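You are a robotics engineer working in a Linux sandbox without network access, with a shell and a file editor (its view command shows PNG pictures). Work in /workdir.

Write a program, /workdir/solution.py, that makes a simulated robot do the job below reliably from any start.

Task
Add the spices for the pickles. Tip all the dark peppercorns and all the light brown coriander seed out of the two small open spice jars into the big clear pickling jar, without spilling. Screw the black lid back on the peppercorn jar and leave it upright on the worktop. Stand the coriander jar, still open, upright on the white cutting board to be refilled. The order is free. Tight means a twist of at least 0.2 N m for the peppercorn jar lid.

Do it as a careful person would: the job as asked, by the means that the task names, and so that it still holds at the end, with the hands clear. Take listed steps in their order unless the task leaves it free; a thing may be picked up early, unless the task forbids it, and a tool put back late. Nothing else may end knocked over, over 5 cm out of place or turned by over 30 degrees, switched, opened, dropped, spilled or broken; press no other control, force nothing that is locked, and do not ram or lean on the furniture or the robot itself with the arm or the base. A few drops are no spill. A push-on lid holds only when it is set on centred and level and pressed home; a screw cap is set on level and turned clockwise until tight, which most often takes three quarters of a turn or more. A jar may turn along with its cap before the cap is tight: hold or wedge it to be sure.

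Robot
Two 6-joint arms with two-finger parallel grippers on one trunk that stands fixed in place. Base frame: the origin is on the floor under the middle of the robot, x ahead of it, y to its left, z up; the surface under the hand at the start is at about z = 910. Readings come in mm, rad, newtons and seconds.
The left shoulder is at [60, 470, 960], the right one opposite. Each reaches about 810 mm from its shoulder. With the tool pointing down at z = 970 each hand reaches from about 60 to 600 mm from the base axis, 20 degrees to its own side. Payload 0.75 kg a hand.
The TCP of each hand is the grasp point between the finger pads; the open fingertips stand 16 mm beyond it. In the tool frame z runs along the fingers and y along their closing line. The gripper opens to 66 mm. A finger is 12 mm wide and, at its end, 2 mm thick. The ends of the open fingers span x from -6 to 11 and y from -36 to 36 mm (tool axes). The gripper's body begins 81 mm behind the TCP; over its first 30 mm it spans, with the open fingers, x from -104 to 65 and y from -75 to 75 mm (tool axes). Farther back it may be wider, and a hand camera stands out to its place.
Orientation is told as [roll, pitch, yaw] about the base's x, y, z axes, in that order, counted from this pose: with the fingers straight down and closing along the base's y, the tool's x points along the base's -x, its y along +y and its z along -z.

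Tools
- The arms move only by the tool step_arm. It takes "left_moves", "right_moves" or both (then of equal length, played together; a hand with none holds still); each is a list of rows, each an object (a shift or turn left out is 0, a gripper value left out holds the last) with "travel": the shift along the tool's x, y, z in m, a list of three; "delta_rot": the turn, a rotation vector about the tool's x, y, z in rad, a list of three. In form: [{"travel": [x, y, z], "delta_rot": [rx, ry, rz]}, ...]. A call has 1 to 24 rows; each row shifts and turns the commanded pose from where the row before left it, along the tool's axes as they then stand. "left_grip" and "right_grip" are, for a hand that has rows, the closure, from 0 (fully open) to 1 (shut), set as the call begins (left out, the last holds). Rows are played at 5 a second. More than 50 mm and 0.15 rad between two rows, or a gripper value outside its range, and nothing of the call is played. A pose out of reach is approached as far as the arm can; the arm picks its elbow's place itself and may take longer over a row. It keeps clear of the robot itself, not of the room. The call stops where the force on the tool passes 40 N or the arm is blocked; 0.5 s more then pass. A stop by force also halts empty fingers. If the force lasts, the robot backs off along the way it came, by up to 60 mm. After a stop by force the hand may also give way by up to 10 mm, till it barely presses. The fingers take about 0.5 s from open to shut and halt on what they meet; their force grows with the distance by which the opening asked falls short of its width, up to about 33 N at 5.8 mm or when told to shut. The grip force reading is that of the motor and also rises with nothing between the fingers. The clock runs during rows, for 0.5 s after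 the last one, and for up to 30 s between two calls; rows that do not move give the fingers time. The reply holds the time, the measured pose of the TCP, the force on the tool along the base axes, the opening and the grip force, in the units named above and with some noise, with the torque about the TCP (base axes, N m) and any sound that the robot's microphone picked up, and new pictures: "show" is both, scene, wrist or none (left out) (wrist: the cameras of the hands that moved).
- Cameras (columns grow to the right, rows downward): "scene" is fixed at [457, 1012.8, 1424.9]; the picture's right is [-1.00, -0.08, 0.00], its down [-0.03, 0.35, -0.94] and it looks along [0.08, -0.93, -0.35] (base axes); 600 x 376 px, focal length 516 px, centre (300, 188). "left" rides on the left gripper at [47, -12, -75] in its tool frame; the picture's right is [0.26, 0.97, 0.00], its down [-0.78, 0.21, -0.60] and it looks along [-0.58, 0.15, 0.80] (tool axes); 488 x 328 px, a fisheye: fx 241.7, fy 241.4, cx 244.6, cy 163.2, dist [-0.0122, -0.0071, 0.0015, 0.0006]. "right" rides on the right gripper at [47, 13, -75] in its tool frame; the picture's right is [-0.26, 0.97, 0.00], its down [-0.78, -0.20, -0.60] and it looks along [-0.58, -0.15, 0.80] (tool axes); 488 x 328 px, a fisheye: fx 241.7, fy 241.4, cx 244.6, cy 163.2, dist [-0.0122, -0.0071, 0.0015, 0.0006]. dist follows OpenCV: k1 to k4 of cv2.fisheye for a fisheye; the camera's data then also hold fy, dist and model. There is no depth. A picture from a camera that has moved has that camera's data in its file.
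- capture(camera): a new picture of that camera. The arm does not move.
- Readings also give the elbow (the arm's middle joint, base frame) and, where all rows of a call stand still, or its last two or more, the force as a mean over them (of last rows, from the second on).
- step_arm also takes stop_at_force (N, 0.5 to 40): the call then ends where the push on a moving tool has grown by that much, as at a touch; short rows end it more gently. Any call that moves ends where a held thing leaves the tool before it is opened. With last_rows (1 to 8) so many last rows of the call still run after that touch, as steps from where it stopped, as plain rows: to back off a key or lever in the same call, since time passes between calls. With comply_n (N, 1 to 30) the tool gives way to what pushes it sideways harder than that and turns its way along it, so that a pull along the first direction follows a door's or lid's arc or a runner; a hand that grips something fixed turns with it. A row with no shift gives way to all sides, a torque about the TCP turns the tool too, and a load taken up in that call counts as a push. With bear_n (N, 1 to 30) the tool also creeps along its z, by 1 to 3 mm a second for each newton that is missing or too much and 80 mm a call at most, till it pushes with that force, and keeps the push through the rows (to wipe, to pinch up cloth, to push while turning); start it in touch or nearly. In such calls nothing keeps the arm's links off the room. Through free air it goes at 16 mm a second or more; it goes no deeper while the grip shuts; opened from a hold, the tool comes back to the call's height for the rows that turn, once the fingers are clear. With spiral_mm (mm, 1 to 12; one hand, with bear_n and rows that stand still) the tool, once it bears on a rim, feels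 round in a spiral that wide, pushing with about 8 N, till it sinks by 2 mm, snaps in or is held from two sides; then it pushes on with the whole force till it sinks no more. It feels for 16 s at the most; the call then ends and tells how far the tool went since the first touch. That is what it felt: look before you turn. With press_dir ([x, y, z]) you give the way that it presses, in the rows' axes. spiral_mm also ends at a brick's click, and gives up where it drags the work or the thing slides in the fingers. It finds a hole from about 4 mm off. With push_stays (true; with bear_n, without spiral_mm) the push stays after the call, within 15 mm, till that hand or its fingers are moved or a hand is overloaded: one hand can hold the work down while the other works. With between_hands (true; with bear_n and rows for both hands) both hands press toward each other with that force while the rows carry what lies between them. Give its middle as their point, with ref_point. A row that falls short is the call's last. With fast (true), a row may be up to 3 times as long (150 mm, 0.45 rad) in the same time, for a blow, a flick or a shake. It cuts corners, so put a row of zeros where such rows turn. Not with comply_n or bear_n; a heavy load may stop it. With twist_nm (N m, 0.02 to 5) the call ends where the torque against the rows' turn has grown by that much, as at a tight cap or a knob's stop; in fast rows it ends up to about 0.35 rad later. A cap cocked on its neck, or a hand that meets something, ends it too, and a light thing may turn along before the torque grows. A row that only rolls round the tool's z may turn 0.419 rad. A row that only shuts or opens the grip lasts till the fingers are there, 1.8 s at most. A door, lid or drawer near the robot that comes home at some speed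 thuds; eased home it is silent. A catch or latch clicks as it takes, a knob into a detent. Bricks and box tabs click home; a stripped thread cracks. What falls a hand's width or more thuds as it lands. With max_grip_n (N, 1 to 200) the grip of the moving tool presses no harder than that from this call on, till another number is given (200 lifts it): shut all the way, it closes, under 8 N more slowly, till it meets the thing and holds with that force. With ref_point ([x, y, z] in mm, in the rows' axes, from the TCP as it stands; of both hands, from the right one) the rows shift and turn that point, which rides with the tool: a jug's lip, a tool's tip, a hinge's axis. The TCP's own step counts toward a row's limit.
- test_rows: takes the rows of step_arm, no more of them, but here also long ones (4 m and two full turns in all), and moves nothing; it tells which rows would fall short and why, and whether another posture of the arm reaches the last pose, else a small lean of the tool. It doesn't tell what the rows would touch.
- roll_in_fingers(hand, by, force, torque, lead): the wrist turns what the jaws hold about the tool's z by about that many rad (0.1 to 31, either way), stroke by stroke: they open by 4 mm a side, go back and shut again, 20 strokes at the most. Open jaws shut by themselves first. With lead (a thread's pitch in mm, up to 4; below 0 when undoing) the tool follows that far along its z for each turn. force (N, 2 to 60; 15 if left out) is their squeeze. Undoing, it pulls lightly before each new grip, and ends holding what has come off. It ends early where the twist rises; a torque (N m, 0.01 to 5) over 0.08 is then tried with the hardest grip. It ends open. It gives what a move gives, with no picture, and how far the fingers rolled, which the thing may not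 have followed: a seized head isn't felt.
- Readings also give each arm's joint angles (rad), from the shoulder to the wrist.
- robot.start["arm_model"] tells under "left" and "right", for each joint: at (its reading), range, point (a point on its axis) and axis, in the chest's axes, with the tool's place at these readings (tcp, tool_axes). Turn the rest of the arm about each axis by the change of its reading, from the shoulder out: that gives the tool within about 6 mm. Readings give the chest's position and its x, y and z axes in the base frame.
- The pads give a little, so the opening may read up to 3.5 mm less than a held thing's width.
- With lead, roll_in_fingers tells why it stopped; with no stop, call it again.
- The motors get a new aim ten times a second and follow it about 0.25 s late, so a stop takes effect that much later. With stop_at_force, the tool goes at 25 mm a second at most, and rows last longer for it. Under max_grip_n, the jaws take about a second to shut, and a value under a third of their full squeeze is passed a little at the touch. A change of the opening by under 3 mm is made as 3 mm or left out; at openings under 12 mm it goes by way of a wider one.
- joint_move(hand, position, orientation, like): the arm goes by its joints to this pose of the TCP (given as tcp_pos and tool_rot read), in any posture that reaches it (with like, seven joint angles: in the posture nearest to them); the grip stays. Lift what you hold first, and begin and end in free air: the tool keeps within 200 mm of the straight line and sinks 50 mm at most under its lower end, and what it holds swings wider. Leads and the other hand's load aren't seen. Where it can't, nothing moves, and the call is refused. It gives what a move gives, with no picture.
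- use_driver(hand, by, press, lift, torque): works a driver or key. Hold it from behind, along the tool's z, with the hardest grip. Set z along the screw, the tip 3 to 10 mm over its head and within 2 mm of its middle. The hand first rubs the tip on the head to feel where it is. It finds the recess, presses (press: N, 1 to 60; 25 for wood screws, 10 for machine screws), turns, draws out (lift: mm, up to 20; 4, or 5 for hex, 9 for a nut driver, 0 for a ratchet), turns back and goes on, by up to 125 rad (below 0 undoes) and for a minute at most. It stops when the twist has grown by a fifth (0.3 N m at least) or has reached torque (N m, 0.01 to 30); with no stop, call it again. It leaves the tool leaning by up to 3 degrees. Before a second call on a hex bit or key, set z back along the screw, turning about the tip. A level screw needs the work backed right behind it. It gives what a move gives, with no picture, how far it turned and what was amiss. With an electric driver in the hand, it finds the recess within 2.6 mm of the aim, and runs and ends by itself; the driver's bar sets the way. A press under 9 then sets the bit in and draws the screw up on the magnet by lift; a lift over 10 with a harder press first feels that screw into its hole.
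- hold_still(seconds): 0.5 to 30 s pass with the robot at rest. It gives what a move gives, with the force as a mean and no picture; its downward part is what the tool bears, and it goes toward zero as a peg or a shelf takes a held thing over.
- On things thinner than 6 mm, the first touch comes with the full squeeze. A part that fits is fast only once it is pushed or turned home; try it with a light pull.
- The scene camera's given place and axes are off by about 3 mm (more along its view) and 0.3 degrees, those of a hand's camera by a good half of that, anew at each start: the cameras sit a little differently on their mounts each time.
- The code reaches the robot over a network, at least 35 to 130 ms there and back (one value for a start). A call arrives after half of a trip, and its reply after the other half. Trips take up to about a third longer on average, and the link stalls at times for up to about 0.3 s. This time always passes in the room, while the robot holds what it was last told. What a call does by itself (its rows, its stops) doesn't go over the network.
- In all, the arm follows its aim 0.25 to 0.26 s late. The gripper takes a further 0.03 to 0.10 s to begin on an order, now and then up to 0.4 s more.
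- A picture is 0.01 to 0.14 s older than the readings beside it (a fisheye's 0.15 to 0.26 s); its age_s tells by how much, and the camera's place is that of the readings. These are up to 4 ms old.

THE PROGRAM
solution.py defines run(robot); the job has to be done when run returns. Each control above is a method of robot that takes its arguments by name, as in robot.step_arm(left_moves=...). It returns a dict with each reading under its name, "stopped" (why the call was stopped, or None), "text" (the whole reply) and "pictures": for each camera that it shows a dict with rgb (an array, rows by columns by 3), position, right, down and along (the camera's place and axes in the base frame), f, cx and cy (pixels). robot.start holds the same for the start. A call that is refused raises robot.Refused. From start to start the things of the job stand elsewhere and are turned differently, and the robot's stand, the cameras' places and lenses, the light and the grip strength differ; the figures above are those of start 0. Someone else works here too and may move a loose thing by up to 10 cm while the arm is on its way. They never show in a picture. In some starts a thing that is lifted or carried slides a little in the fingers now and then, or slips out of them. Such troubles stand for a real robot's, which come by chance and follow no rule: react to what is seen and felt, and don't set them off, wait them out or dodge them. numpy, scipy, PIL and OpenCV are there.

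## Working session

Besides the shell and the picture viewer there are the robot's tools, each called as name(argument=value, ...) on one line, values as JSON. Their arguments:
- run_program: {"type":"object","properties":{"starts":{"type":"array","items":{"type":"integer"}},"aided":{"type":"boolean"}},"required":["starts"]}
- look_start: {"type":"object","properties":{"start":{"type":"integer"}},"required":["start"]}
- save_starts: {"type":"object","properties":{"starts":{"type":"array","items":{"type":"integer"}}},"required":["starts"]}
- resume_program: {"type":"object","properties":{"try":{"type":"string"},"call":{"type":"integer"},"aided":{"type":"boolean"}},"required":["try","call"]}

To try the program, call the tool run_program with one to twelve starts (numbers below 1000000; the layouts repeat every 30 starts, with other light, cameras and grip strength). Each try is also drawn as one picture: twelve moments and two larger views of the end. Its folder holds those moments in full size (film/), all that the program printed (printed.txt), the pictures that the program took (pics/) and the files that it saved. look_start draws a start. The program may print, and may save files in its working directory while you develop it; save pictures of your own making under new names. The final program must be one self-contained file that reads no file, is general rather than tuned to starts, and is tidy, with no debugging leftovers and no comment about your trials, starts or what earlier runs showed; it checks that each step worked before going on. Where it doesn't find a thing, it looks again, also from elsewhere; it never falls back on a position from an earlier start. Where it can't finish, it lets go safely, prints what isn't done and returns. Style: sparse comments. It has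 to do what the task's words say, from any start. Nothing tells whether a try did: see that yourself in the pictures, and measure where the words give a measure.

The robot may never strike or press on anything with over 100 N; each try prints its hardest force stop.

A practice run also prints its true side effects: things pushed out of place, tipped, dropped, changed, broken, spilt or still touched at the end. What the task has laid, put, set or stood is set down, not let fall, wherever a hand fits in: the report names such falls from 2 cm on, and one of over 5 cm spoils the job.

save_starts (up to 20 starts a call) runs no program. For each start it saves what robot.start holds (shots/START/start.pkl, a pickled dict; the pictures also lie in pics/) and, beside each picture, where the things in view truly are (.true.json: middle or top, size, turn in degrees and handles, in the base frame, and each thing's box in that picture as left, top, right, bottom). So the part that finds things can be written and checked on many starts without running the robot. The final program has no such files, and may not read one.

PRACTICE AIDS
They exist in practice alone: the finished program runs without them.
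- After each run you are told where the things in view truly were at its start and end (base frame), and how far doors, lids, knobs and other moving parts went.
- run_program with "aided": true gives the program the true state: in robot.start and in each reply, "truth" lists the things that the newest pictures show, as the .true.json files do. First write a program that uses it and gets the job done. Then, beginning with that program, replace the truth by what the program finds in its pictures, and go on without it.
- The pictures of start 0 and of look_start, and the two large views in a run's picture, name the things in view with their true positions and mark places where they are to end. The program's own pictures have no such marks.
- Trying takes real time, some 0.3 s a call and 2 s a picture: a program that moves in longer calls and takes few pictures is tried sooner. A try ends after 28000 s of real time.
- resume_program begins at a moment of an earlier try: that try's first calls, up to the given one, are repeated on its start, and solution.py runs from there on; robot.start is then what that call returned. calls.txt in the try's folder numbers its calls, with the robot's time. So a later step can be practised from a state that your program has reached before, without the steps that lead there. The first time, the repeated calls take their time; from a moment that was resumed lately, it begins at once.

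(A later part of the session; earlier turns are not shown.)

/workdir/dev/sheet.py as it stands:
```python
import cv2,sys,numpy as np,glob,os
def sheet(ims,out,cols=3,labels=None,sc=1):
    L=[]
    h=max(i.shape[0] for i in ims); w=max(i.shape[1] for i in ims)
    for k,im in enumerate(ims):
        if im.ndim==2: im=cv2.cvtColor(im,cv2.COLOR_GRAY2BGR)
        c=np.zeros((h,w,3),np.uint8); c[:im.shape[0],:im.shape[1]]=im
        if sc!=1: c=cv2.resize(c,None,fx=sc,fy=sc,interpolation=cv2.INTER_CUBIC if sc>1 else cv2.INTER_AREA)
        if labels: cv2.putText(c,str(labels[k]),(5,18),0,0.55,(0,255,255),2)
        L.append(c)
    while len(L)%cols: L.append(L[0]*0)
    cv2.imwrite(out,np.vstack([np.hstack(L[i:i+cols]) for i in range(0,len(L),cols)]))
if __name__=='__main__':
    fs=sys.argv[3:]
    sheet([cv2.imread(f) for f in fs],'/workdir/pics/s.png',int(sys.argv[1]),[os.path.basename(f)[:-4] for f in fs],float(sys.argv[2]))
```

```bash
cd /workdir; cat dev/src/e_plan.py; cat dev/t83.py dev/t102.py dev/t58.py dev/mode_prop.py
```

```text
# ---------------------------------------------------------------- planning

APPROACH = 70.0  # the straight way in to a grip
LIFT = 40.0
ENOUGH = 9.0     # margins are mm of clearance or hundredths of a rad of joint travel, whichever is less
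TIGHTEST = -5.0  # where nothing else is possible: the drums and the clutter are drawn generously
GOOD = 18.0
AMPLE = 30.0


def grip(dip, height, beyond=0.0):
    """A standing thing's pose in the tool, with the point at `height` on its axis `beyond` the TCP."""
    return inv(backed(pose(tool_frame(0, dip * DEG), height * UP), beyond))


POURING_GRIPS = [grip(20, 52), grip(27, 52), grip(34, 52)]
MOVING_GRIPS = POURING_GRIPS + [grip(45, 55), grip(56, 56)]
HOLDING_GRIP = grip(5, 63, 5)
RAISING_GRIPS = [grip(20, 50, 8), grip(33, 50, 8), grip(46, 52, 8), grip(5, 62, 8)]
TURNING_GRIP = grip(90, 8, 11.5)
LID_GRIPS = [TURNING_GRIP, grip(104, 8.5, 11.5), grip(118, 9, 11.5), grip(70, 9, 11.5)]
LOOK_ROLL, FULL_ROLL = 62, 170


def tipped(held, mouth, azimuth, roll):
    """The tool's pose with its jar rolled by so many degrees and the lip just short of the mouth's middle."""
    R = tool_frame(azimuth, np.interp(abs(roll), [0, 120, FULL_ROLL], [10, 10, 3]) * DEG, roll * DEG)
    axis = R @ held[:3, 2]
    lip = R @ apply(held, 93 * UP) - 15 * (UP - axis * axis[2])
    short = np.interp(abs(roll), [0, LOOK_ROLL], [50, 0]) * heading(azimuth) + 18 * axis
    height = np.interp(abs(roll), [0, LOOK_ROLL, 100, 130, FULL_ROLL], [275, 275, 262, 260, 291])
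    return pose(R, at(mouth - short - lip, height))


def choose(spots, *ratings):
    """The first spot that all ratings give a good margin, else the best one; and that margin."""
    best = None, 0.0
    for foot in spots:
        margin = AMPLE
        for rating in ratings:
            if margin > best[1]:
                margin = min(margin, rating(foot))
        if margin > best[1]:
            best = foot, margin
        if margin > GOOD:
            break
    return best


class Planner:
    def __init__(self, arms, things):
        self.arms, self.things = arms, things
        self.room = None
        self.blocked = []  # places where a thing could not be set down

    def other(self, arm):
        return self.arms[1 - self.arms.index(arm)]

    def gaps(self, balls, ignore=(), floor=False, beside=None):
        """For each row of balls, its least distance from the room, the things and the balls `beside`."""
        centres, radii = balls[..., :3], balls[..., 3]

        def gap(out, top, weight=1.0):
            up = centres[..., 2] - top
            free = np.hypot(np.maximum(out, 0), np.maximum(up, 0)) + np.minimum(np.maximum(out, up), 0) - radii
            return np.maximum(free, weight * free)

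        gaps = [gap(read_map(self.room.to_clutter, centres), TOP + CLUTTER_HEIGHT)]
        if floor:
            gaps += [gap(0, TOP), gap(read_map(self.room.to_board, centres), TOP + BOARD_HEIGHT)]
        for thing in self.things:
            if thing.foot is not None and thing not in ignore and all(arm.load is not thing for arm in self.arms):
                gaps += [gap(np.linalg.norm((centres - point)[..., :2], axis=-1) - radius, top, weight)
                         for point, radius, top, weight in thing.drums()]
        if beside is not None:
            apart = np.linalg.norm(centres[..., None, :] - beside[:, :3], axis=-1) - beside[:, 3]
            gaps.append(apart.min(axis=-1) - radii)
        return np.min(gaps, axis=0).min(axis=-1)

    def margin(self, arm, poses, ignore=(), beside=None, width=OPEN):
        path = [arm.solve(T) for T in poses]
        slack = arm.slack(path)
        if slack < 0:
            return slack - AMPLE
        balls = np.array([arm.balls(angles, width) for angles in path])
        return min(slack, AMPLE, self.gaps(balls, ignore, beside=beside).min())

    def stance(self, arm, foot, held, ignore, beside=None, axis=UP):
        """The best margin for this grip of a thing at this foot, and the tool's pose for it."""
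        lying = axis[2] < 0.5
        if lying:
            side = unit(np.cross(UP, axis))
            R = np.column_stack([np.cross(side, axis), side, axis])
        else:
            R = about_z(arm.bearing(foot))

        def option(turn):
            T = pose(R @ about_z(turn), foot) @ inv(held)
            margin = self.margin(arm, [backed(T, APPROACH), T, shifted(T, LIFT * UP)], ignore, beside)
            return margin - abs(turn), turn, margin, T

        if lying:
            return max(map(option, np.array([-21, -14, -7, 0, 7, 14, 21]) * DEG))[2:]
        turn = max(map(option, np.arange(-180, 180, 12) * DEG))[1]
        return max(map(option, turn + np.array([-8, -4, 0, 4, 8]) * DEG))[2:]

    def best_grip(self, arm, foot, grips, ignore, beside=None, axis=UP):
        """Margin, grip and tool pose; a later grip has to be clearly better than an earlier one."""
        best = None
        for held in grips:
            margin, T = self.stance(arm, foot, held, ignore, beside, axis)
            if best is None or margin > best[0] + 3:
                best = margin, held, T
            if best[0] > GOOD:
                break
        return best

    def pouring(self, arm, held, jar):
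        """The best margin for pouring into the jar, the tool's azimuth and the way to roll."""
        options = []
        for turn, way in itertools.product(np.arange(-1.2, 1.21, 0.1), (-1, 1)):
            azimuth = arm.bearing(jar.foot) + turn
            poses = [tipped(held, jar.foot, azimuth, way * roll) for roll in np.linspace(0, FULL_ROLL + 10, 9)]
            margin = arm.slack([arm.solve(T) for T in poses])
            options.append((min(margin, AMPLE) - 3 * abs(turn), margin, azimuth, way))
        return max(options)[1:]

    def stroke(self, arm, foot, ignore, holder, spare=0.0):
        """The longest clockwise run of headings through which the hand can turn a lid on a jar at this foot."""
        runs = [[]]
        for roll in np.arange(160, -161, -10) * DEG:
            turn = arm.bearing(foot) + roll
            T = pose(about_z(turn), foot + (SEATED - 3) * UP) @ inv(TURNING_GRIP)
            if self.margin(arm, [shifted(T, 30 * UP), T], ignore, holder - [0, 0, 0, spare], 48) > ENOUGH + spare:
                runs[-1].append(turn)
            else:
                runs.append([])
        return max(runs, key=len)[:19]

    def capping(self, turner, foot, ignore, spare=0.0):
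        """The margin for one hand to hold a jar at this foot while the other turns its lid."""
        holder = self.other(turner)
        margin, T = self.stance(holder, foot, HOLDING_GRIP, ignore)
        if margin < ENOUGH:
            return margin
        headings = self.stroke(turner, foot, ignore, holder.balls(holder.solve(T), 46), spare)
        return min(margin, 1.5 * (len(headings) - 1))

    def spots(self, thing, near, ignore=()):
        """Free places on the worktop, the nearest to `near` first."""
        feet = WORKTOP.points()[::8, ::8].reshape(-1, 3)
        free = (read_map(self.room.to_edge, feet) > 45) & (read_map(self.room.to_board, feet) > 50)
        free &= self.gaps(np.c_[feet, np.full(len(feet), thing.radius)][:, None], [thing, *ignore]) > 35
        return sorted(self.unblocked(feet[free]), key=lambda foot: np.linalg.norm(foot - near))[:500]

    def board_spots(self):
        feet = WORKTOP.points(BOARD_HEIGHT)[::4, ::4].reshape(-1, 3)
        inside = read_map(self.room.on_board, feet)
        return self.unblocked(feet[np.argsort(-inside)[:np.sum(inside > 50)]], 25)

    def unblocked(self, feet, distance=60):
        """The feet that are not near a blocked place, unless none would be left."""
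        for place in self.blocked:
            away = np.linalg.norm(feet - place, axis=1) > distance
            feet = feet[away] if away.any() else feet
        return feet

    def viewpoints(self, arm, thing, beside):
        """Tool poses that show the thing between the fingers with nothing in the way, the best first."""
        point = thing.middle()
        options = []
        for turn, dip, far in itertools.product((0, -0.5, 0.5, -1, 1), (92, 78, 105, 68), (270, 330, 400, 470, 540)):
            R = tool_frame(arm.bearing(point) + turn, dip * DEG)
            eye = point - far * R @ [-0.7, 0, 0.714]
            T = pose(R, eye - R @ arm.mount[:3, 3])
            sight = np.c_[np.linspace(eye, point, 8)[:-1], np.linspace(5, 22, 7)][None]
            margin = self.margin(arm, [T], beside=beside)
            if margin > GOOD and self.gaps(sight, [thing], beside=self.other(arm).bulk())[0] > 0:
                options.append((margin - 6 * abs(turn) - 0.025 * (dip - 92) ** 2 - 0.08 * far, T))
        return [T for _, T in sorted(options, key=lambda option: -option[0])]

    def exits(self, arm, angles):
        """Straight ways up from these angles."""
        T = arm.tool(angles)
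        ways = [[angles]]
        slopes = UP, UP - 0.7 * heading(angles[0]), 0.6 * UP - T[:3, 2] * [1, 1, 0]
        for rise, way in itertools.product((60, 130, 210), slopes):
            ways.append([angles] + [arm.solve(P) for P in line(T, shifted(T, rise * way), 30)])
        return [way for way in ways if len(way) == 1 or arm.slack(way[1:]) > 2]

    def route(self, arm, goal):
        """The shortest of some ways to these angles that keeps clear of everything and spills nothing, or None."""
        paths = []
        for out, back in itertools.product(self.exits(arm, arm.goal), self.exits(arm, goal)):
            for vias in ([], [(out[-1] + back[-1]) / 2 - [0, 0.3, 0, 0, 0, 0]], [arm.chain.home]):
                stops = [out[-1], *vias, back[-1]]
                paths.append(np.vstack([out, *map(sweep, stops, stops[1:]), *back[-2::-1]]))
        beside = self.other(arm).bulk()
        upright = min(math.cos(35 * DEG), (arm.tool(arm.goal) @ arm.held)[2, 2] - 0.06) if arm.load else -1
        best = -AMPLE, None
        for path in sorted(paths, key=len):
            if arm.slack(path) < -10:
                continue
            if arm.load and arm.load.full and min((arm.tool(angles) @ arm.held)[2, 2] for angles in path) < upright:
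                continue
            balls = np.array([arm.bulk(angles) for angles in path])
            gaps = self.gaps(balls, floor=True, beside=beside)
            gone = np.r_[0, np.cumsum(np.linalg.norm(np.diff(balls[..., :3], axis=0), axis=-1).max(axis=1))]
            need = np.minimum(AMPLE, np.minimum(gaps[0] + 0.12 * gone, gaps[-1] + 0.12 * (gone[-1] - gone)))
            spare = (gaps - need).min()
            if spare > best[0] and (spare > -ENOUGH or gaps.min() > ENOUGH):
                best = spare, path[1:]
            if spare > -3:
                break
        return best[1]
exec(open('lib.py').read())
L,arms,V=load(sys.argv[1]); ims=[]
for k in sys.argv[2:]:
    v=[v for v in V if v.call==int(k)][0]; im=(255*(v.rgb/255.)**0.75).astype(np.uint8)[...,::-1].copy(); cv2.putText(im,k,(5,20),0,.6,(0,255,0),2); ims.append(im)
while len(ims)%3: ims.append(0*ims[0])
cv2.imwrite('/workdir/pics/s.png',np.vstack([np.hstack(ims[i:i+3]) for i in range(0,len(ims),3)]))
exec(open('lib.py').read())
import re
run=sys.argv[1]; lines=[l for l in open(f'/workdir/runs/{run}/dbg.txt') if re.search(r'search (\w+ jar) 3 .*LYING',l)]
if lines:
  L,arms,V=load(run); J=Job(Fake(L[0][2])); J.arms[:]=arms; J.plan.room=Room(V[:18],L[0][1]['specks'])
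  J.locate(J.big,V[:18],Grid((200,-680),(760,560),4.0),0.55)
  for l in lines[:3]:
    k=int(l.split()[0]); name=re.search(r'search (\w+ jar)',l)[1]; th={'coriander jar':J.coriander,'peppercorn jar':J.pepper,'capped jar':J.capped}[name]
    vs=[v for v in V if v.call<=k][-3:]; t=truth_of(L,k)['peppercorn jar' if name=='capped jar' else name]
    th.full=not any('seeds' in x and int(x.split()[0])<k for x in open(f'/workdir/runs/{run}/dbg.txt').readlines()[::1] if 'seeds' in x) if th is J.coriander else sum('seeds' in x and int(x.split()[0])<k for x in open(f'/workdir/runs/{run}/dbg.txt'))<2
    o=[]
    for r in range(3):
        s,f,a=J.search(th,vs,around(at(t['centre'],0),120,3.),axes=LYING[r::3]); o.append('%.2f/%.0f'%(s,np.linalg.norm((f+46.5*a-t['centre'])[:2])))
    print(run,k,name,th.full,'tilt',t['tilt'],'logged',l.split()[7],*o,flush=True)
exec(open('lib.py').read())
run=sys.argv[1]; L,arms,V=load(run); a,b=int(sys.argv[2]),int(sys.argv[3])
for k in range(a,b+1):
    n,kw,r=L[k]
    for x in arms: x.note(r)
    T=truth_of(L,k); tt={t['name']:t for t in r.get('truth',[]) or []}
    print(k,n[:4],{x:(len(v) if 'moves' in x else v) for x,v in kw.items()},*['%s %s w%.0f f%.0f'%(x.name[0],np.round(x.tool()[:3,3],1),x.width,x.squeeze) for x in arms],*['%s %s t%s'%(nm[-3:],tt[nm]['centre'],tt[nm]['tilt']) for nm in('peppercorn jar','peppercorn jar lid') if nm in tt and r.get('pictures')])


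LIMIT=1500
_cap=Job.cap; _S={}
def _c(self):
    jar=self.pepper; arm=self.carrier(jar)
    if self in _S or not arm or arm.name!='left': return _cap(self)
    _S[self]=1; rng=np.random.default_rng(int(self.big.foot[0]*10)); self.park(arm)
    for i in range(300):
        along=rng.uniform(62,80); e=math.asin(15/(along-12)); axis=heading(rng.uniform(0,6.3))*math.cos(e)+math.sin(e)*UP
        f=self.lid.foot-along*axis*[1,1,0]+25*UP
        if self.plan.gaps(np.array([[[*(f+k*axis),26] for k in(10,46,85)]]),[jar,self.lid])[0]<10 or read_map(self.plan.room.to_edge,f[None])[0]<25: continue
        m,T=self.plan.stance(arm,f,arm.held,[jar,self.lid],axis=axis)
        if m>3: break
    else: return _cap(self)
    self.travel(arm,shifted(T,LIFT*UP)); arm.move(shifted(T,0*UP),8); self.let_go(arm)
    jar.foot,jar.axis=f,axis; self.park(arm)
    dbg(_at(),'LAID',f,axis,'m %.0f'%m)
    jar.foot,jar.axis=self.plan.spots(jar,f-70*axis)[0],UP
    jar.unsure=bool(rng.integers(2))
    raise Trouble('TEST laid')
Job.cap=_c
```

```bash
cd /workdir; for s in 273 277 293; do echo "== $s"; ls runs/036_start$s; cat runs/036_start$s/printed.txt | tail -30; done
```

```text
== 273
calls.txt
dbg.txt
film
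film.png
log.pkl
pics
printed.txt
solution.py
Trouble: TEST laid
Trouble: the peppercorn jar has fallen over
Trouble: the peppercorn jar is not seen where it was
Trouble: the peppercorn jar is not found
Trouble: the peppercorn jar is not found
Trouble: the peppercorn jar is not found
Trouble: the peppercorn jar is not found
Trouble: the peppercorn jar is not found
Trouble: the peppercorn jar is not found
Trouble: the peppercorn jar is not found
Not done: screw the lid on the peppercorn jar.
== 277
calls.txt
dbg.txt
film
film.png
log.pkl
pics
printed.txt
solution.py
Trouble: TEST laid
Trouble: the peppercorn jar is not seen where it was
Trouble: the peppercorn jar is not found
Trouble: the peppercorn jar is not found
Trouble: the peppercorn jar is not found
Trouble: the peppercorn jar is not seen where it was
Trouble: the peppercorn jar is not found
Trouble: the peppercorn jar is not found
Trouble: the peppercorn jar is not found
Trouble: the right arm fell short
Not done: screw the lid on the peppercorn jar.
== 293
calls.txt
dbg.txt
film
film.png
log.pkl
pics
printed.txt
solution.py
Trouble: stopped in row 13 (left hand): the held thing left the tool; the commanded pose is now the measured one
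Trouble: the coriander jar has fallen over
Trouble: the coriander jar has been moved
Trouble: the left hand cannot get a view of the coriander jar
Trouble: the coriander jar has been moved
Trouble: the left hand has no room at the coriander jar
Trouble: the left hand has no room at the coriander jar
Trouble: the left hand has no room at the coriander jar
Trouble: the left hand has no room at the coriander jar
Trouble: the left hand has no room at the coriander jar
Trouble: TEST laid
Trouble: the peppercorn jar has fallen over
Trouble: the coriander jar has been moved
The lid holds a twist of 0.40 N m.
Not done: keep all seed in the coriander jar, which fell over; tip the coriander in; stand the coriander jar on the board.
```

```bash
cd /workdir; for s in 273 277; do echo "== $s"; grep -n -A60 LAID runs/036_start$s/dbg.txt | cut -c1-220 | head -70; done
```

```text
== 273
58:125 292s LAID [417.9 170.4 935. ] [-0.6 -0.8  0.3] m 6
59-125 292s PRINT Trouble: TEST laid
60-127 294s > release left
61-127 294s > park left
62-127 294s > release right
63-127 294s > park right
64-127 294s > inspect left peppercorn jar
65-133 307s    search peppercorn jar 3 112 0.18 [446.  151.3 910. ]  err [54.   8.3] tilt 69
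66-133 307s    search peppercorn jar 3 112 0.26 [299.5 175.1 934. ] LYING err [-52.2   8.9] tilt 69
67-133 307s PRINT Trouble: the peppercorn jar has fallen over
68-135 326s > release right
69-135 326s > park right
70-135 326s > release left
71-135 326s > park left
72-136 330s > stand_up peppercorn jar
73-136 330s > take left peppercorn jar 
74-136 330s > park right
75-136 330s > inspect left peppercorn jar
76-142 345s    search peppercorn jar 3 112 0.13 [291.6  51.2 910. ]  err [-100.4  -91.8] tilt 69
77-142 345s    search peppercorn jar 3 112 0.22 [441.  147.2 934. ] LYING err [  5.3 -11.7] tilt 69
78-142 345s PRINT Trouble: the peppercorn jar is not seen where it was
79-144 360s > release right
80-144 360s > park right
81-144 360s > release left
82-144 360s > park left
83-145 365s > survey
84-145 365s > park left
85-145 365s > park right
86-186 454s    search peppercorn jar 18 140 0.07 [546.1  66.3 910. ]  err [154.1 -76.7] tilt 69
87-186 454s    search peppercorn jar 18 140 0.19 [425.6 169.9 934. ] LYING err [ 4.9 -9.8] tilt 69
88-186 454s PRINT Trouble: the peppercorn jar is not found
89-188 486s > release left
90-188 486s > park left
91-188 486s > release right
92-188 486s > park right
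93-188 486s > survey
94-188 486s > park left
95-188 486s > park right
96-227 572s    search peppercorn jar 18 140 0.07 [523.2 -60.4 910. ]  err [ 131.2 -203.4] tilt 69
97-227 572s    search peppercorn jar 18 140 0.16 [410.6 178.7 934. ] LYING err [ 1.2 -7.5] tilt 69
98-227 572s PRINT Trouble: the peppercorn jar is not found
99-229 604s > release right
100-229 604s > park right
101-229 604s > release left
102-229 604s > park left
103-229 604s > survey
104-229 604s > park left
105-229 604s > park right
106-267 689s    search black lid 18 140 0.26 [381.1 118.8 910. ]  err [ 1.1 -1.2] 
107-267 689s    search peppercorn jar 18 140 0.07 [ 559.4 -253.7  910. ]  err [ 167.4 -396.7] tilt 69
108-267 689s    search peppercorn jar 18 140 0.16 [404.3 176.  934. ] LYING err [ -2.1 -11.3] tilt 69
109-267 689s PRINT Trouble: the peppercorn jar is not found
110-269 721s > release right
111-269 721s > park right
112-269 721s > release left
113-269 721s > park left
114-269 721s > survey
115-269 721s > park left
116-269 721s > park right
117-311 811s    search peppercorn jar 18 140 0.07 [ 664.  -347.6  910. ]  err [ 272.  -490.6] tilt 69
118-311 811s    search peppercorn jar 18 140 0.18 [424.4 170.9 934. ] LYING err [ 5.1 -9.7] tilt 69
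== 277
58:127 302s LAID [411.4 226.8 935. ] [-0.5 -0.8  0.3] m 30
59-127 302s PRINT Trouble: TEST laid
60-129 304s > release right
61-129 304s > park right
62-129 304s > release left
63-129 304s > park left
64-129 304s > cap
65-129 304s > take left black lid 
66-129 304s > park right
67-129 304s > inspect left black lid
68-131 312s    search black lid 1 12 0.48 [379.6 173.7 910. ]  err [-0.4  3.7] 
69-131 312s > inspect left peppercorn jar
70-133 315s    search peppercorn jar 1 12 0.06 [432.  288.4 910. ]  err [ 43.  116.4] tilt 90
71-135 319s    search peppercorn jar 1 12 0.09 [443.7 292.3 910. ]  err [ 54.7 120.3] tilt 90
72-137 325s    search peppercorn jar 1 12 0.07 [434.4 270.4 910. ]  err [45.4 98.4] tilt 90
73-137 325s    search peppercorn jar 3 112 0.17 [435.8 181.8 910. ]  err [46.8  9.8] tilt 90
74-137 325s    search peppercorn jar 3 112 0.23 [432.9 202.1 934. ] LYING err [8.2 0.2] tilt 90
75-137 325s PRINT Trouble: the peppercorn jar is not seen where it was
76-139 345s > release right
77-139 345s > park right
78-139 345s > release left
79-139 345s > park left
80-140 350s > survey
81-140 350s > park left
82-140 350s > park right
83-181 441s    search peppercorn jar 18 140 0.07 [ 358.8 -357.1  910. ]  err [ -30.2 -529.1] tilt 90
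84-181 441s    search peppercorn jar 18 140 0.18 [425.9 214.6 934. ] LYING err [8.2 5.9] tilt 90
85-181 441s PRINT Trouble: the peppercorn jar is not found
86-183 474s > release right
87-183 474s > park right
88-183 474s > release left
89-183 474s > park left
90-183 474s > survey
91-183 474s > park left
92-183 474s > park right
93-222 562s    search peppercorn jar 18 140 0.08 [532.  -23.2 910. ]  err [ 143.  -195.2] tilt 90
94-222 562s    search peppercorn jar 18 140 0.14 [336.7  71.8 934. ] LYING err [  -5.8 -100.2] tilt 90
95-222 562s PRINT Trouble: the peppercorn jar is not found
96-224 594s > release left
97-224 594s > park left
98-224 594s > release right
99-224 594s > park right
100-224 594s > survey
101-224 594s > park left
102-224 594s > park right
103-262 683s    search peppercorn jar 18 140 0.08 [ 670.5 -290.9  910. ]  err [ 281.5 -462.9] tilt 90
104-262 683s    search peppercorn jar 18 140 0.17 [431.4 205.9 934. ] LYING err [7.9 2.8] tilt 90
105-262 683s PRINT Trouble: the peppercorn jar is not found
106-264 715s > release right
107-264 715s > park right
108-264 715s > release left
109-264 715s > park left
110-264 715s > survey
111-264 715s > park left
112-264 715s > park right
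113-306 808s    search black lid 18 140 0.28 [378.5 175.6 910. ]  err [-1.5  5.6] 
114-306 808s    search peppercorn jar 18 140 0.08 [349.1 240.8 910. ]  err [-39.9  68.8] tilt 90
115-306 808s    search peppercorn jar 18 140 0.19 [410.8 214.1 934. ] LYING err [-0.8  2.9] tilt 90
116-306 808s > stand_up peppercorn jar
117-306 808s > take left peppercorn jar 
118-306 808s > park right
```

```bash
cd /workdir; head -120 runs/036_start293/dbg.txt | cut -c1-220 | tail -100
```

```text
64 156s    glance coriander jar [0. 0. 0.] err [ 3. -8.]
64 156s > take left coriander jar 
64 156s > park right
66 163s > inspect left coriander jar
68 168s    search coriander jar 1 12 0.33 [331.9 -70.7 910. ]  err [ 6.9 -6.7] 
73 178s    settled 2.5 1.8 0.1
74 179s    glance coriander jar [0.5 0.9 0. ] err [ 7.4 -5.8]
77 182s    settled 1.5 0.5 0.4
78 183s    glance coriander jar [0.5 0.9 0. ] err [ 7.4 -5.8]
80 186s > pour left right
80 186s > inspect right pickling jar 
82 191s    search pickling jar 1 6 0.19 [506.9 164.2 910. ]  err [ 6.9 -7.8] 
82 191s    search pickling jar 1 110 0.19 [506.9 164.2 910. ]  err [ 6.9 -7.8] 
83 195s    FEEL left  stopped in row 13 (left hand): the held thing left the tool; the commanded pose is now the ['heard: thud'] F [-0.8, 1.1, -0.9] Mz -0.09 -0.07 tcp [ 455.9   23.3 1136.6] roll -33
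83 195s PRINT Trouble: stopped in row 13 (left hand): the held thing left the tool; the commanded pose is now the measured one
85 197s > release right
85 197s > park right
86 202s > release left
88 205s > park left
89 210s > inspect left coriander jar
95 223s    search coriander jar 3 113 0.17 [523.3 -82.8 910. ]  err [  15.3 -112.8] tilt 90
95 223s    search coriander jar 3 113 0.30 [468.   24.1 934. ] LYING err [ 6.5 -5.9] tilt 90
95 223s PRINT Trouble: the coriander jar has fallen over
97 240s > release right
97 240s > park right
97 240s > release left
97 240s > park left
98 243s > stand_up coriander jar
98 243s > take left coriander jar 
98 243s > park right
98 243s > inspect left coriander jar
104 254s    search coriander jar 3 112 0.18 [563.9  76.6 910. ]  err [55.9 46.6] tilt 90
104 254s    search coriander jar 3 112 0.31 [651.8  70.2 934. ] LYING err [97.3 41.8] tilt 90
104 254s PRINT Trouble: the coriander jar has been moved
106 268s > release left
106 268s > park left
108 274s > release right
108 274s > park right
108 274s > stand_up coriander jar
108 274s > take left coriander jar 
108 274s > park right
108 274s > inspect left coriander jar
108 274s PRINT Trouble: the left hand cannot get a view of the coriander jar
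110 276s > release right
110 276s > park right
110 276s > release left
110 276s > park left
111 277s > survey
111 277s > park left
111 277s > park right
152 365s    search coriander jar 18 140 0.10 [ 694.5 -304.4  920. ]  err [ 186.5 -334.4] tilt 90
152 365s    search coriander jar 18 140 0.30 [466.9  19.2 934. ] LYING err [  4.1 -12.3] tilt 90
152 365s > stand_up coriander jar
152 365s > take left coriander jar 
152 365s > park right
152 365s > inspect left coriander jar
158 406s    search coriander jar 3 112 0.18 [567.1  76.1 910. ]  err [59.1 46.1] tilt 90
158 406s    search coriander jar 3 112 0.36 [485.3  32.2 934. ] LYING err [22.5  3.7] tilt 90
158 406s PRINT Trouble: the coriander jar has been moved
160 421s > release left
160 421s > park left
162 427s > release right
162 427s > park right
162 427s > survey
162 427s > park left
162 427s > park right
201 513s    search pickling jar 18 140 0.21 [508.4 164.4 910. ]  err [ 8.4 -7.6] 
201 513s    search coriander jar 18 140 0.10 [ 706.7 -309.7  920. ]  err [ 198.7 -339.7] tilt 90
201 513s    search coriander jar 18 140 0.32 [467.7  16.8 934. ] LYING err [  4.9 -13.2] tilt 90
201 513s > stand_up coriander jar
201 513s > take left coriander jar 
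201 513s > park right
201 513s > inspect left coriander jar
207 554s    search coriander jar 3 112 0.16 [568.6  76.4 910. ]  err [60.6 46.4] tilt 90
207 554s    search coriander jar 3 112 0.35 [483.4  34.3 934. ] LYING err [20.6  4.3] tilt 90
207 554s PRINT Trouble: the left hand has no room at the coriander jar
209 569s > release left
209 569s > park left
211 576s > release right
211 576s > park right
211 576s > stand_up coriander jar
211 576s > take left coriander jar 
211 576s > park right
211 576s > inspect left coriander jar
217 587s    search coriander jar 3 112 0.19 [606.6  72.8 910. ]  err [98.6 42.8] tilt 90
217 587s    search coriander jar 3 112 0.32 [485.6  36.8 934. ] LYING err [22.8  6.8] tilt 90
217 587s PRINT Trouble: the left hand has no room at the coriander jar
219 601s > release right
219 601s > park right
219 601s > release left
219 601s > park left
221 607s > stand_up coriander jar
221 607s > take left coriander jar 
221 607s > park right
221 607s > inspect left coriander jar
227 619s    search coriander jar 3 112 0.17 [604.8  72.9 910. ]  err [96.8 42.9] tilt 90
227 619s    search coriander jar 3 112 0.32 [485.7  38.5 934. ] LYING err [22.9  7. ] tilt 90
227 619s PRINT Trouble: the left hand has no room at the coriander jar
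229 632s > release right
229 632s > park right
```

```bash
cd /workdir/dev; export OMP_NUM_THREADS=1; python t83.py 036_start273 129 131 133 138 140 142 && cp ../pics/s.png ../pics/s1.png; python t83.py 036_start277 131 133 135 137 && cp ../pics/s.png ../pics/s2.png; cat lib.py
```

```text
import glob,pickle,time,json,os,sys
for _f in sorted(glob.glob('/workdir/dev/src/[a-y]_*.py')): exec(compile(open(_f).read(),_f,'exec'))
from sheet import sheet
np.set_printoptions(linewidth=200,suppress=True,precision=2)
class Fake:
    Refused=ZeroDivisionError
    def __init__(s,st): s.start=st
def load(run,calib=True):
    L=pickle.load(open(f'/workdir/runs/{run}/log.pkl','rb')); st=L[0][2]
    arms=[Arm(Fake(st),h) for h in('left','right')]
    V=[]
    for k,(n,kw,r) in enumerate(L):
        for a in arms:
            if a.name in r.get('pictures',{}):
                a.note(r); v=View(r['pictures'][a.name],a,a.angles); v.call=k; v.truth=r.get('truth'); v.width=a.width; V.append(v)
    if not run.startswith(('00','010','011','012','013','014','015')): V=V[2:]
    cache=f'/workdir/runs/{run}/cal.pkl'
    if os.path.exists(cache):
        c=pickle.load(open(cache,'rb'))
        for a,(e,w) in zip(arms,c[0]): a.error,a.window=e,w
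        for v,T in zip(V,c[1]): v.T=T
        if len(c)>2: L[0][1]['specks']=c[2]
    else:
        L[0][1]['specks']=sp=calibrate(arms,V[:18]); pickle.dump(([(a.error,a.window) for a in arms],[v.T for v in V[:18]],sp),open(cache,'wb'))
    for v in V[18:]: v.T=v.arm.camera(v.angles)
    return L,arms,V
def circ(c,r,n=60):
    t=np.linspace(0,2*np.pi,n); return np.asarray(c)+r*np.c_[np.cos(t),np.sin(t),0*t]
def crop(v,curves,size=400,gamma=0.6,pad=1.3):
    px=[v.project(c) for c in curves]; A=np.vstack(px); c=(A.max(0)+A.min(0))/2; s=size/(pad*(A.max(0)-A.min(0)).max())
    M=np.array([[s,0,size/2-s*c[0]],[0,s,size/2-s*c[1]]]); im=cv2.warpAffine(v.rgb,M,(size,size),flags=cv2.INTER_CUBIC)
    im=(255*(im/255.)**gamma).astype(np.uint8)[...,::-1].copy()
    for p in px:
        for q in (p*s+M[:,2]): cv2.circle(im,(int(round(q[0])),int(round(q[1]))),1,(0,255,0),-1)
    return im
def truth_of(L,k=None):
    d={}
    for n,kw,r in (L if k is None else L[:k+1]):
        for t in r.get('truth',[]) or []:
            if 'centre' in t: d[t['name']]=t
    return d
STARTS=[3,6,7,9,11,14,17,19,22,23,25,28]

def overlay(v,th,foot,axis=UP,gamma=0.7):
    im=(255*(v.rgb/255.)**gamma).astype(np.uint8)[...,::-1].copy()
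    side=unit(np.cross(axis,v.T[:3,3]-foot)); F=np.stack([np.cross(side,axis),side,axis])
    for q in v.project(foot+th.edges[:,:3]@F): cv2.circle(im,(int(round(q[0])),int(round(q[1]))),1,(255,255,0),-1)
    return im
def view(V,k,name=None): return [v for v in V if v.call==k and name in(None,v.arm.name)][0]
def unpack(d):
    class A: window=d['window']; name=d['name']; camera=staticmethod(lambda a:d['T'])
    v=View(d['pic'],A,None); v.__dict__.update({k:d[k] for k in d if k not in('pic','window','name')}); return v
def load_plain(run):
    st=pickle.load(open('/workdir/shots/%s/start.pkl'%run.split('start')[1],'rb'))
    arms=[Arm(Fake(st),h) for h in('left','right')]; V=[]
    for f in sorted(glob.glob(f'/workdir/runs/{run}/pics/*.png'))[3:]:
        p=json.load(open(f[:-3]+'json')); p['rgb']=cv2.imread(f)[...,::-1]; a=arms['right' in f.split('/')[-1]]
        u,_,vt=np.linalg.svd(np.column_stack([p[k] for k in('right','down','along')]))
        v=View(p,a,a.chain.inverse(pose(u@vt,p['position'])@inv(a.mount))); v.call=int(f.split('/')[-1][:3]); V.append(v)
    sp=calibrate(arms,V[:18])
    for v in V[18:]: v.T=v.arm.camera(v.angles)
    J=Job(Fake(st)); J.arms[:]=arms; J.plan.room=Room(V[:18],sp)
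    for th in J.things[:5]: J.locate(th,V[:18],Grid((200,-680),(760,560),4.0),0.55)
    return J,V
```

View /workdir/pics/s1.png

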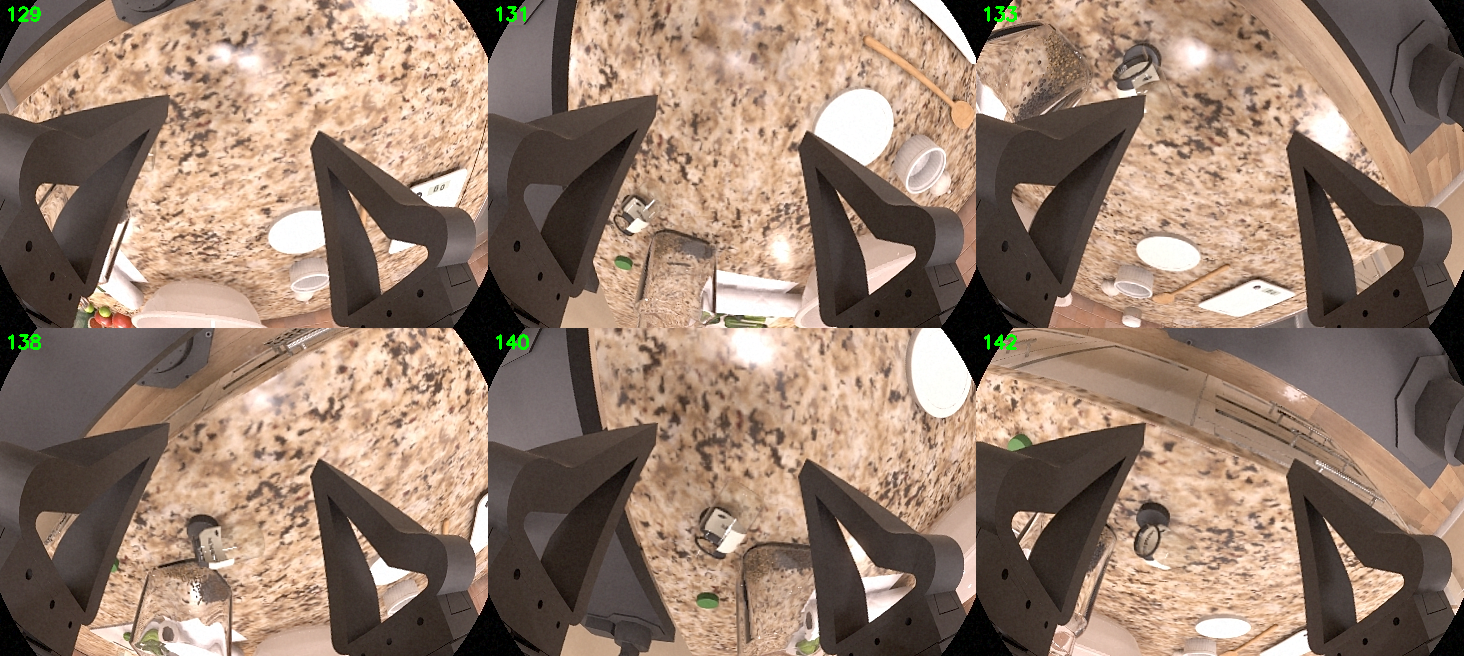

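View /workdir/pics/s2.png

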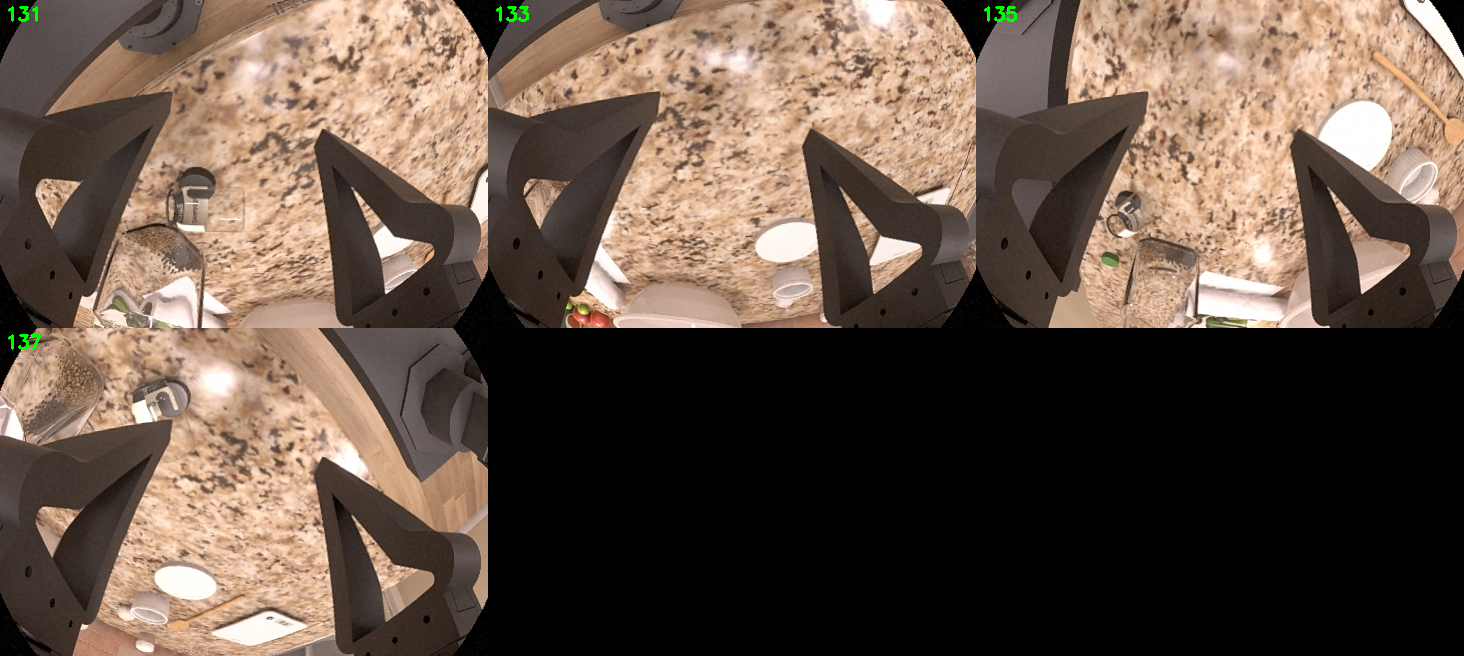

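```bash
cd /workdir/dev; cat src/a_geom.py src/c_arm.py
```

```text
"""Tip two spice jars into the pickling jar, cap the peppercorn jar, stand the other on the board.

Lengths are in mm. The arms are first calibrated on the worktop's own pattern; all later places are
in that corrected frame.
"""
import functools
import itertools
import math

import cv2
import numpy as np
from scipy import ndimage, optimize
from scipy.spatial.transform import Rotation

DEG = math.pi / 180
UP = np.array([0.0, 0.0, 1.0])
FINGERS_DOWN = np.diag([-1.0, 1.0, -1.0])
TOP = 910.0


class Trouble(Exception):
    """A step cannot be done or did not work."""


# ---------------------------------------------------------------- geometry

def unit(v):
    v = np.asarray(v, float)
    return v / np.linalg.norm(v, axis=-1, keepdims=True)


def rot(v):
    return cv2.Rodrigues(np.array(v, float))[0]


def rotvec(R):
    return Rotation.from_matrix(R).as_rotvec()


def pose(R, p):
    T = np.eye(4)
    T[:3, :3] = R
    T[:3, 3] = p
    return T


def inv(T):
    return pose(T[:3, :3].T, -T[:3, :3].T @ T[:3, 3])


def apply(T, points):
    return np.asarray(points, float) @ T[:3, :3].T + T[:3, 3]


def shifted(T, d):
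    return pose(T[:3, :3], T[:3, 3] + d)


def nudged(T, d):
    return pose(rot(d[3:]) @ T[:3, :3], T[:3, 3] + d[:3])


def difference(A, B):
    """The shift and turn that `nudged` needs to bring B to A."""
    return np.r_[A[:3, 3] - B[:3, 3], rotvec(A[:3, :3] @ B[:3, :3].T)]


def at(xy, height):
    return np.array([xy[0], xy[1], TOP + height])


def heading(azimuth):
    return np.array([math.cos(azimuth), math.sin(azimuth), 0.0])


def tool_frame(azimuth, dip, roll=0.0):
    """Fingers toward `azimuth` and `dip` below level; at roll 0 the hand camera is underneath."""
    return rot(UP * azimuth) @ rot([0, dip + math.pi / 2, 0]) @ rot(UP * roll)


def line(A, B, step=20.0, turn=0.1):
    """Poses from A (left out) straight to B."""
    d = difference(B, A)
    n = max(1, math.ceil(np.linalg.norm(d[:3]) / step), math.ceil(np.linalg.norm(d[3:]) / turn))
    return [nudged(A, d * k / n) for k in range(1, n + 1)]


def about_y(a):
    c, s = math.cos(a), math.sin(a)
    return np.array([[c, 0, s], [0, 1, 0], [-s, 0, c]])


def about_z(a):
    c, s = math.cos(a), math.sin(a)
    return np.array([[c, -s, 0], [s, c, 0], [0, 0, 1]])


class Chain:
    """An elbow-up arm with a spherical wrist.

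    Angles: heading, upper arm from the vertical, elbow, forearm roll, wrist bend, tool roll.
    """

    def __init__(self, model, chest):
        joints = [k for k, axis in enumerate(model["axis"]) if np.linalg.norm(axis) > 0.5]
        points = np.array(model["point"])[joints] + chest
        tcp = np.array(model["tcp"]) + chest
        self.shoulder = points[1]
        self.upper, self.fore, self.tool = np.linalg.norm(
            np.diff([points[1], points[2], points[4], tcp], axis=0), axis=1)
        u, _, vt = np.linalg.svd(np.array(model["tool_axes"]).T)
        self.home = self.inverse(pose(u @ vt, tcp))
        turns = np.array([rotvec(self.forward(self.home + 0.1 * step)[:3, :3] @ (u @ vt).T)
                          for step in np.eye(6)])
        sign = np.sign(np.sum(turns * np.array(model["axis"])[joints], axis=1))
        travel = np.array(model["range"])[joints] - np.array(model["at"])[joints][:, None]
        self.low, self.high = np.sort(self.home[:, None] + sign[:, None] * travel, axis=1).T

    def links(self, a):
        """Elbow, wrist and tool pose."""
        plane = about_z(a[0])
        elbow = self.shoulder + self.upper * (plane @ about_y(a[1]))[:, 2]
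        forearm = plane @ about_y(a[1] + a[2])
        wrist = elbow + self.fore * forearm[:, 2]
        R = forearm @ about_z(a[3]) @ about_y(a[4]) @ about_z(a[5])
        return elbow, wrist, pose(R, wrist + self.tool * R[:, 2])

    def forward(self, a):
        return self.links(a)[2]

    def inverse(self, T):
        """Angles with the wrist bent forward; out of reach, the elbow comes back straight."""
        x, y, z = T[:3, 3] - self.tool * T[:3, 2] - self.shoulder
        out = math.hypot(x, y)
        cosine = (out ** 2 + z ** 2 - self.upper ** 2 - self.fore ** 2) / (2 * self.upper * self.fore)
        elbow = math.acos(max(-1.0, min(1.0, cosine)))
        lean = math.atan2(out, z) - math.atan2(self.fore * math.sin(elbow),
                                               self.upper + self.fore * math.cos(elbow))
        W = (about_z(math.atan2(y, x)) @ about_y(lean + elbow)).T @ T[:3, :3]
        return np.array([math.atan2(y, x), lean, elbow, math.atan2(W[1, 2], W[0, 2]),
                         math.acos(max(-1.0, min(1.0, W[2, 2]))), math.atan2(W[2, 1], -W[2, 0])])


# ---------------------------------------------------------------- one arm

DROOP = np.array([0, 13, -4, 0, 5, 0]) / 1000   # how far each joint rests from its aim, rad
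STICK = np.array([2.5, 13, 6, 3, 4, 3]) / 1000  # and how far friction holds it back
RUN_UP = np.array([4, 8, 8, 8, 8, 8]) / 1000
OPEN = 66.0
HAND = np.array(                                # balls that cover the open hand: tool x, y, z, radius
    [(x, side * y, z, radius) for side in (-1, 1) for x, y, z, radius in (
        (1, 35, 10, 6), (0, 39, -5, 7), (0, 46, -22, 13), (0, 66, -36, 13), (0, 53, -45, 21), (0, 51, -68, 22),
        (50, 12, -85, 24), (-15, 20, -97, 19), (15, 20, -97, 19), (-17, 60, -95, 23), (17, 60, -95, 23))]
    + [(-85, 0, -115, 32), (-50, 0, -120, 25), (0, 0, -130, 35), (0, 0, -165, 38), (0, 0, -200, 38)], float)


def sweep(first, last):
    """Even steps of the joints."""
    n = max(1, math.ceil(np.linalg.norm((last - first) * [16, 16, 12, 9, 9, 8])))
    return np.linspace(first, last, n + 1)[1:]


def backed(T, distance):
    return shifted(T, -distance * T[:3, 2])


def stack(thing, T):
    """Balls that cover a thing with its foot at the pose T."""
    core = np.outer(np.linspace(thing.radius - 4, thing.height - thing.radius + 4, 3), UP)
    return np.c_[apply(T, core), [thing.radius] * 3]


class Arm:
    """One arm, steered in the corrected frame. `held` is its load's pose in the tool's frame."""

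    def __init__(self, robot, name):
        start = robot.start
        self.robot, self.name = robot, name
        self.chain = Chain(start["arm_model"][name], np.array(start["chest position"]))
        self.side = float(np.sign(self.chain.shoulder[1]))
        self.error = np.zeros(len(ERROR_SPREAD))
        self.window = self.load = self.held = self.gripped = None
        self.note(start)
        self.forget_aim()
        picture = start["pictures"][name]
        u, _, vt = np.linalg.svd(np.column_stack([picture[k] for k in ("right", "down", "along")]))
        self.mount = inv(self.read) @ pose(u @ vt, picture["position"])

    def note(self, reply):
        self.reply = reply
        turn = Rotation.from_euler("xyz", reply[self.name + "_tool_rot"]).as_matrix()
        self.read = pose(turn @ FINGERS_DOWN, reply[self.name + "_tcp_pos"])
        self.angles = self.chain.inverse(self.read)
        self.width, self.squeeze = reply[self.name + "_gripper_width"], reply[self.name + "_finger_force"]

    def foot(self, error):
        R = rot(error[9:12])
        return pose(R, self.chain.shoulder - R @ self.chain.shoulder + error[6:9])

    def tool(self, angles=None, error=None):
        """Where the tool truly is when the motors read these angles."""
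        angles = self.angles if angles is None else angles
        error = self.error if error is None else error
        return self.foot(error) @ self.chain.forward(angles + error[:6])

    def camera(self, angles, error=None):
        error = self.error if error is None else error
        return self.tool(angles, error) @ nudged(self.mount, error[12:])

    def solve(self, T):
        """The motor angles that put the tool truly at T."""
        return self.chain.inverse(inv(self.foot(self.error)) @ T) - self.error[:6]

    def bearing(self, point):
        return math.atan2(point[1] - self.chain.shoulder[1], point[0] - self.chain.shoulder[0])

    def distance(self, point):
        return float(np.linalg.norm((point - self.chain.shoulder)[:2]))

    def slack(self, path):
        """How far, in hundredths of a rad, a path keeps from joint limits, a straight arm and a straight wrist."""
        path = np.array(path)
        if len(path) > 1 and np.abs(np.diff(path, axis=0)).max() > 1.2:
            return -100.0
        true = path + self.error[:6]
        return 100 * min((path - self.chain.low).min(), (self.chain.high - path).min(),
                         (true[:, 2].min() - 0.1) / 2, true[:, 4].min() - 0.12)

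    def balls(self, angles, width=OPEN):
        """Balls that cover the arm and the hand: x, y, z, radius."""
        elbow, wrist, T = self.chain.links(angles + self.error[:6])
        hand = HAND[:, :3] - np.outer(np.sign(HAND[:, 1]) * (HAND[:, 2] > -80), [0, (OPEN - width) / 2, 0])
        centres = np.vstack([self.chain.shoulder + np.outer([0.4, 0.6, 0.8], elbow - self.chain.shoulder),
                             elbow + np.outer(np.arange(6) / 6, wrist - elbow), apply(T, hand)])
        return np.c_[apply(self.foot(self.error), centres), np.r_[[55] * 4, [40] * 5, HAND[:, 3]]]

    def bulk(self, angles=None):
        """The same with the fingers as they are, and with the load."""
        angles = self.goal if angles is None else angles
        balls = self.balls(angles, self.width)
        return np.vstack([balls, stack(self.load, self.tool(angles) @ self.held)]) if self.load else balls

    def forget_aim(self):
        """After the robot has steered by itself, carry on from where the tool stands."""
        self.goal, self.aim = self.angles, self.read
        self.way, self.trim = np.zeros(6), DROOP.copy()

    def rows(self, path):
        """Rows through these motor angles, each aimed past its goal by the joints' friction."""
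        if self.slack([self.goal, *path]) < -10:
            raise Trouble(f"the {self.name} arm cannot reach where it is to go")
        rows = []
        for angles in path:
            change = angles - self.goal
            self.way = np.where(np.abs(change) > 4e-4, np.sign(change), self.way)
            self.goal = angles
            for T in line(self.aim, self.chain.forward(angles - DROOP + self.way * STICK + self.trim), 48, 0.145):
                step = inv(self.aim) @ T
                rows.append({"travel": (step[:3, 3] / 1000).tolist(), "delta_rot": rotvec(step[:3, :3]).tolist()})
                self.aim = T
        return rows

    def feel(self, rows, **options):
        """Play rows that may be ended early; says whether they were."""
        for k in range(0, len(rows), 24):
            self.note(self.robot.step_arm(**{self.name + "_moves": rows[k:k + 24]}, **options))
            if self.reply["stopped"] or "out of reach" in self.reply["text"]:
                self.forget_aim()
                return True
        return False

    def play(self, rows, **options):
        if self.feel(rows, **options):
            raise Trouble(self.reply["stopped"] or f"the {self.name} arm fell short")
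        if self.load and not self.holds():
            self.note(self.robot.hold_still(seconds=0.7))
            if not self.holds():
                raise Trouble(f"the {self.load.name} has slipped out of the fingers")

    def follow(self, poses):
        self.play(self.rows([self.solve(T) for T in poses]))

    def move(self, T, step=20.0):
        self.follow(line(self.tool(self.goal), T, step))

    def settle(self, within=1.5):
        """Correct the aim until the tool stands at its goal, with the joints always coming from the same side."""
        goal, start = self.goal, self.goal - self.way * RUN_UP
        for _ in range(4):
            off = difference(self.tool(goal), self.tool())
            if np.linalg.norm(off[:3]) < within and np.linalg.norm(off[3:]) < within * 0.5 * DEG:
                break
            self.trim = np.clip(self.trim + goal - self.angles, -0.06, 0.06)
            self.play(self.rows([start, start, goal]))

    def parked(self):
        return np.abs(self.goal - self.chain.home).max() < 0.05

    def holds(self):
        return self.squeeze > 8 and abs(self.width - self.gripped) < 4

    def shut(self, thing):
        """Close the fingers; says whether they have met something as wide as the thing."""
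        self.play([{}] * 3, **{self.name + "_grip": 1.0})
        self.gripped = self.width
        return self.holds() and -6 < self.width - 2 * thing.radius < 3

    def open(self):
        self.load = None
        for _ in range(3):
            self.feel([{}] * 3, **{self.name + "_grip": 0.0})
            if self.width > OPEN - 3:
                return
        raise Trouble(f"the {self.name} hand does not open")

    def look(self):
        self.play([{}], show="wrist")
        return View(self.reply["pictures"][self.name], self, self.angles)
```

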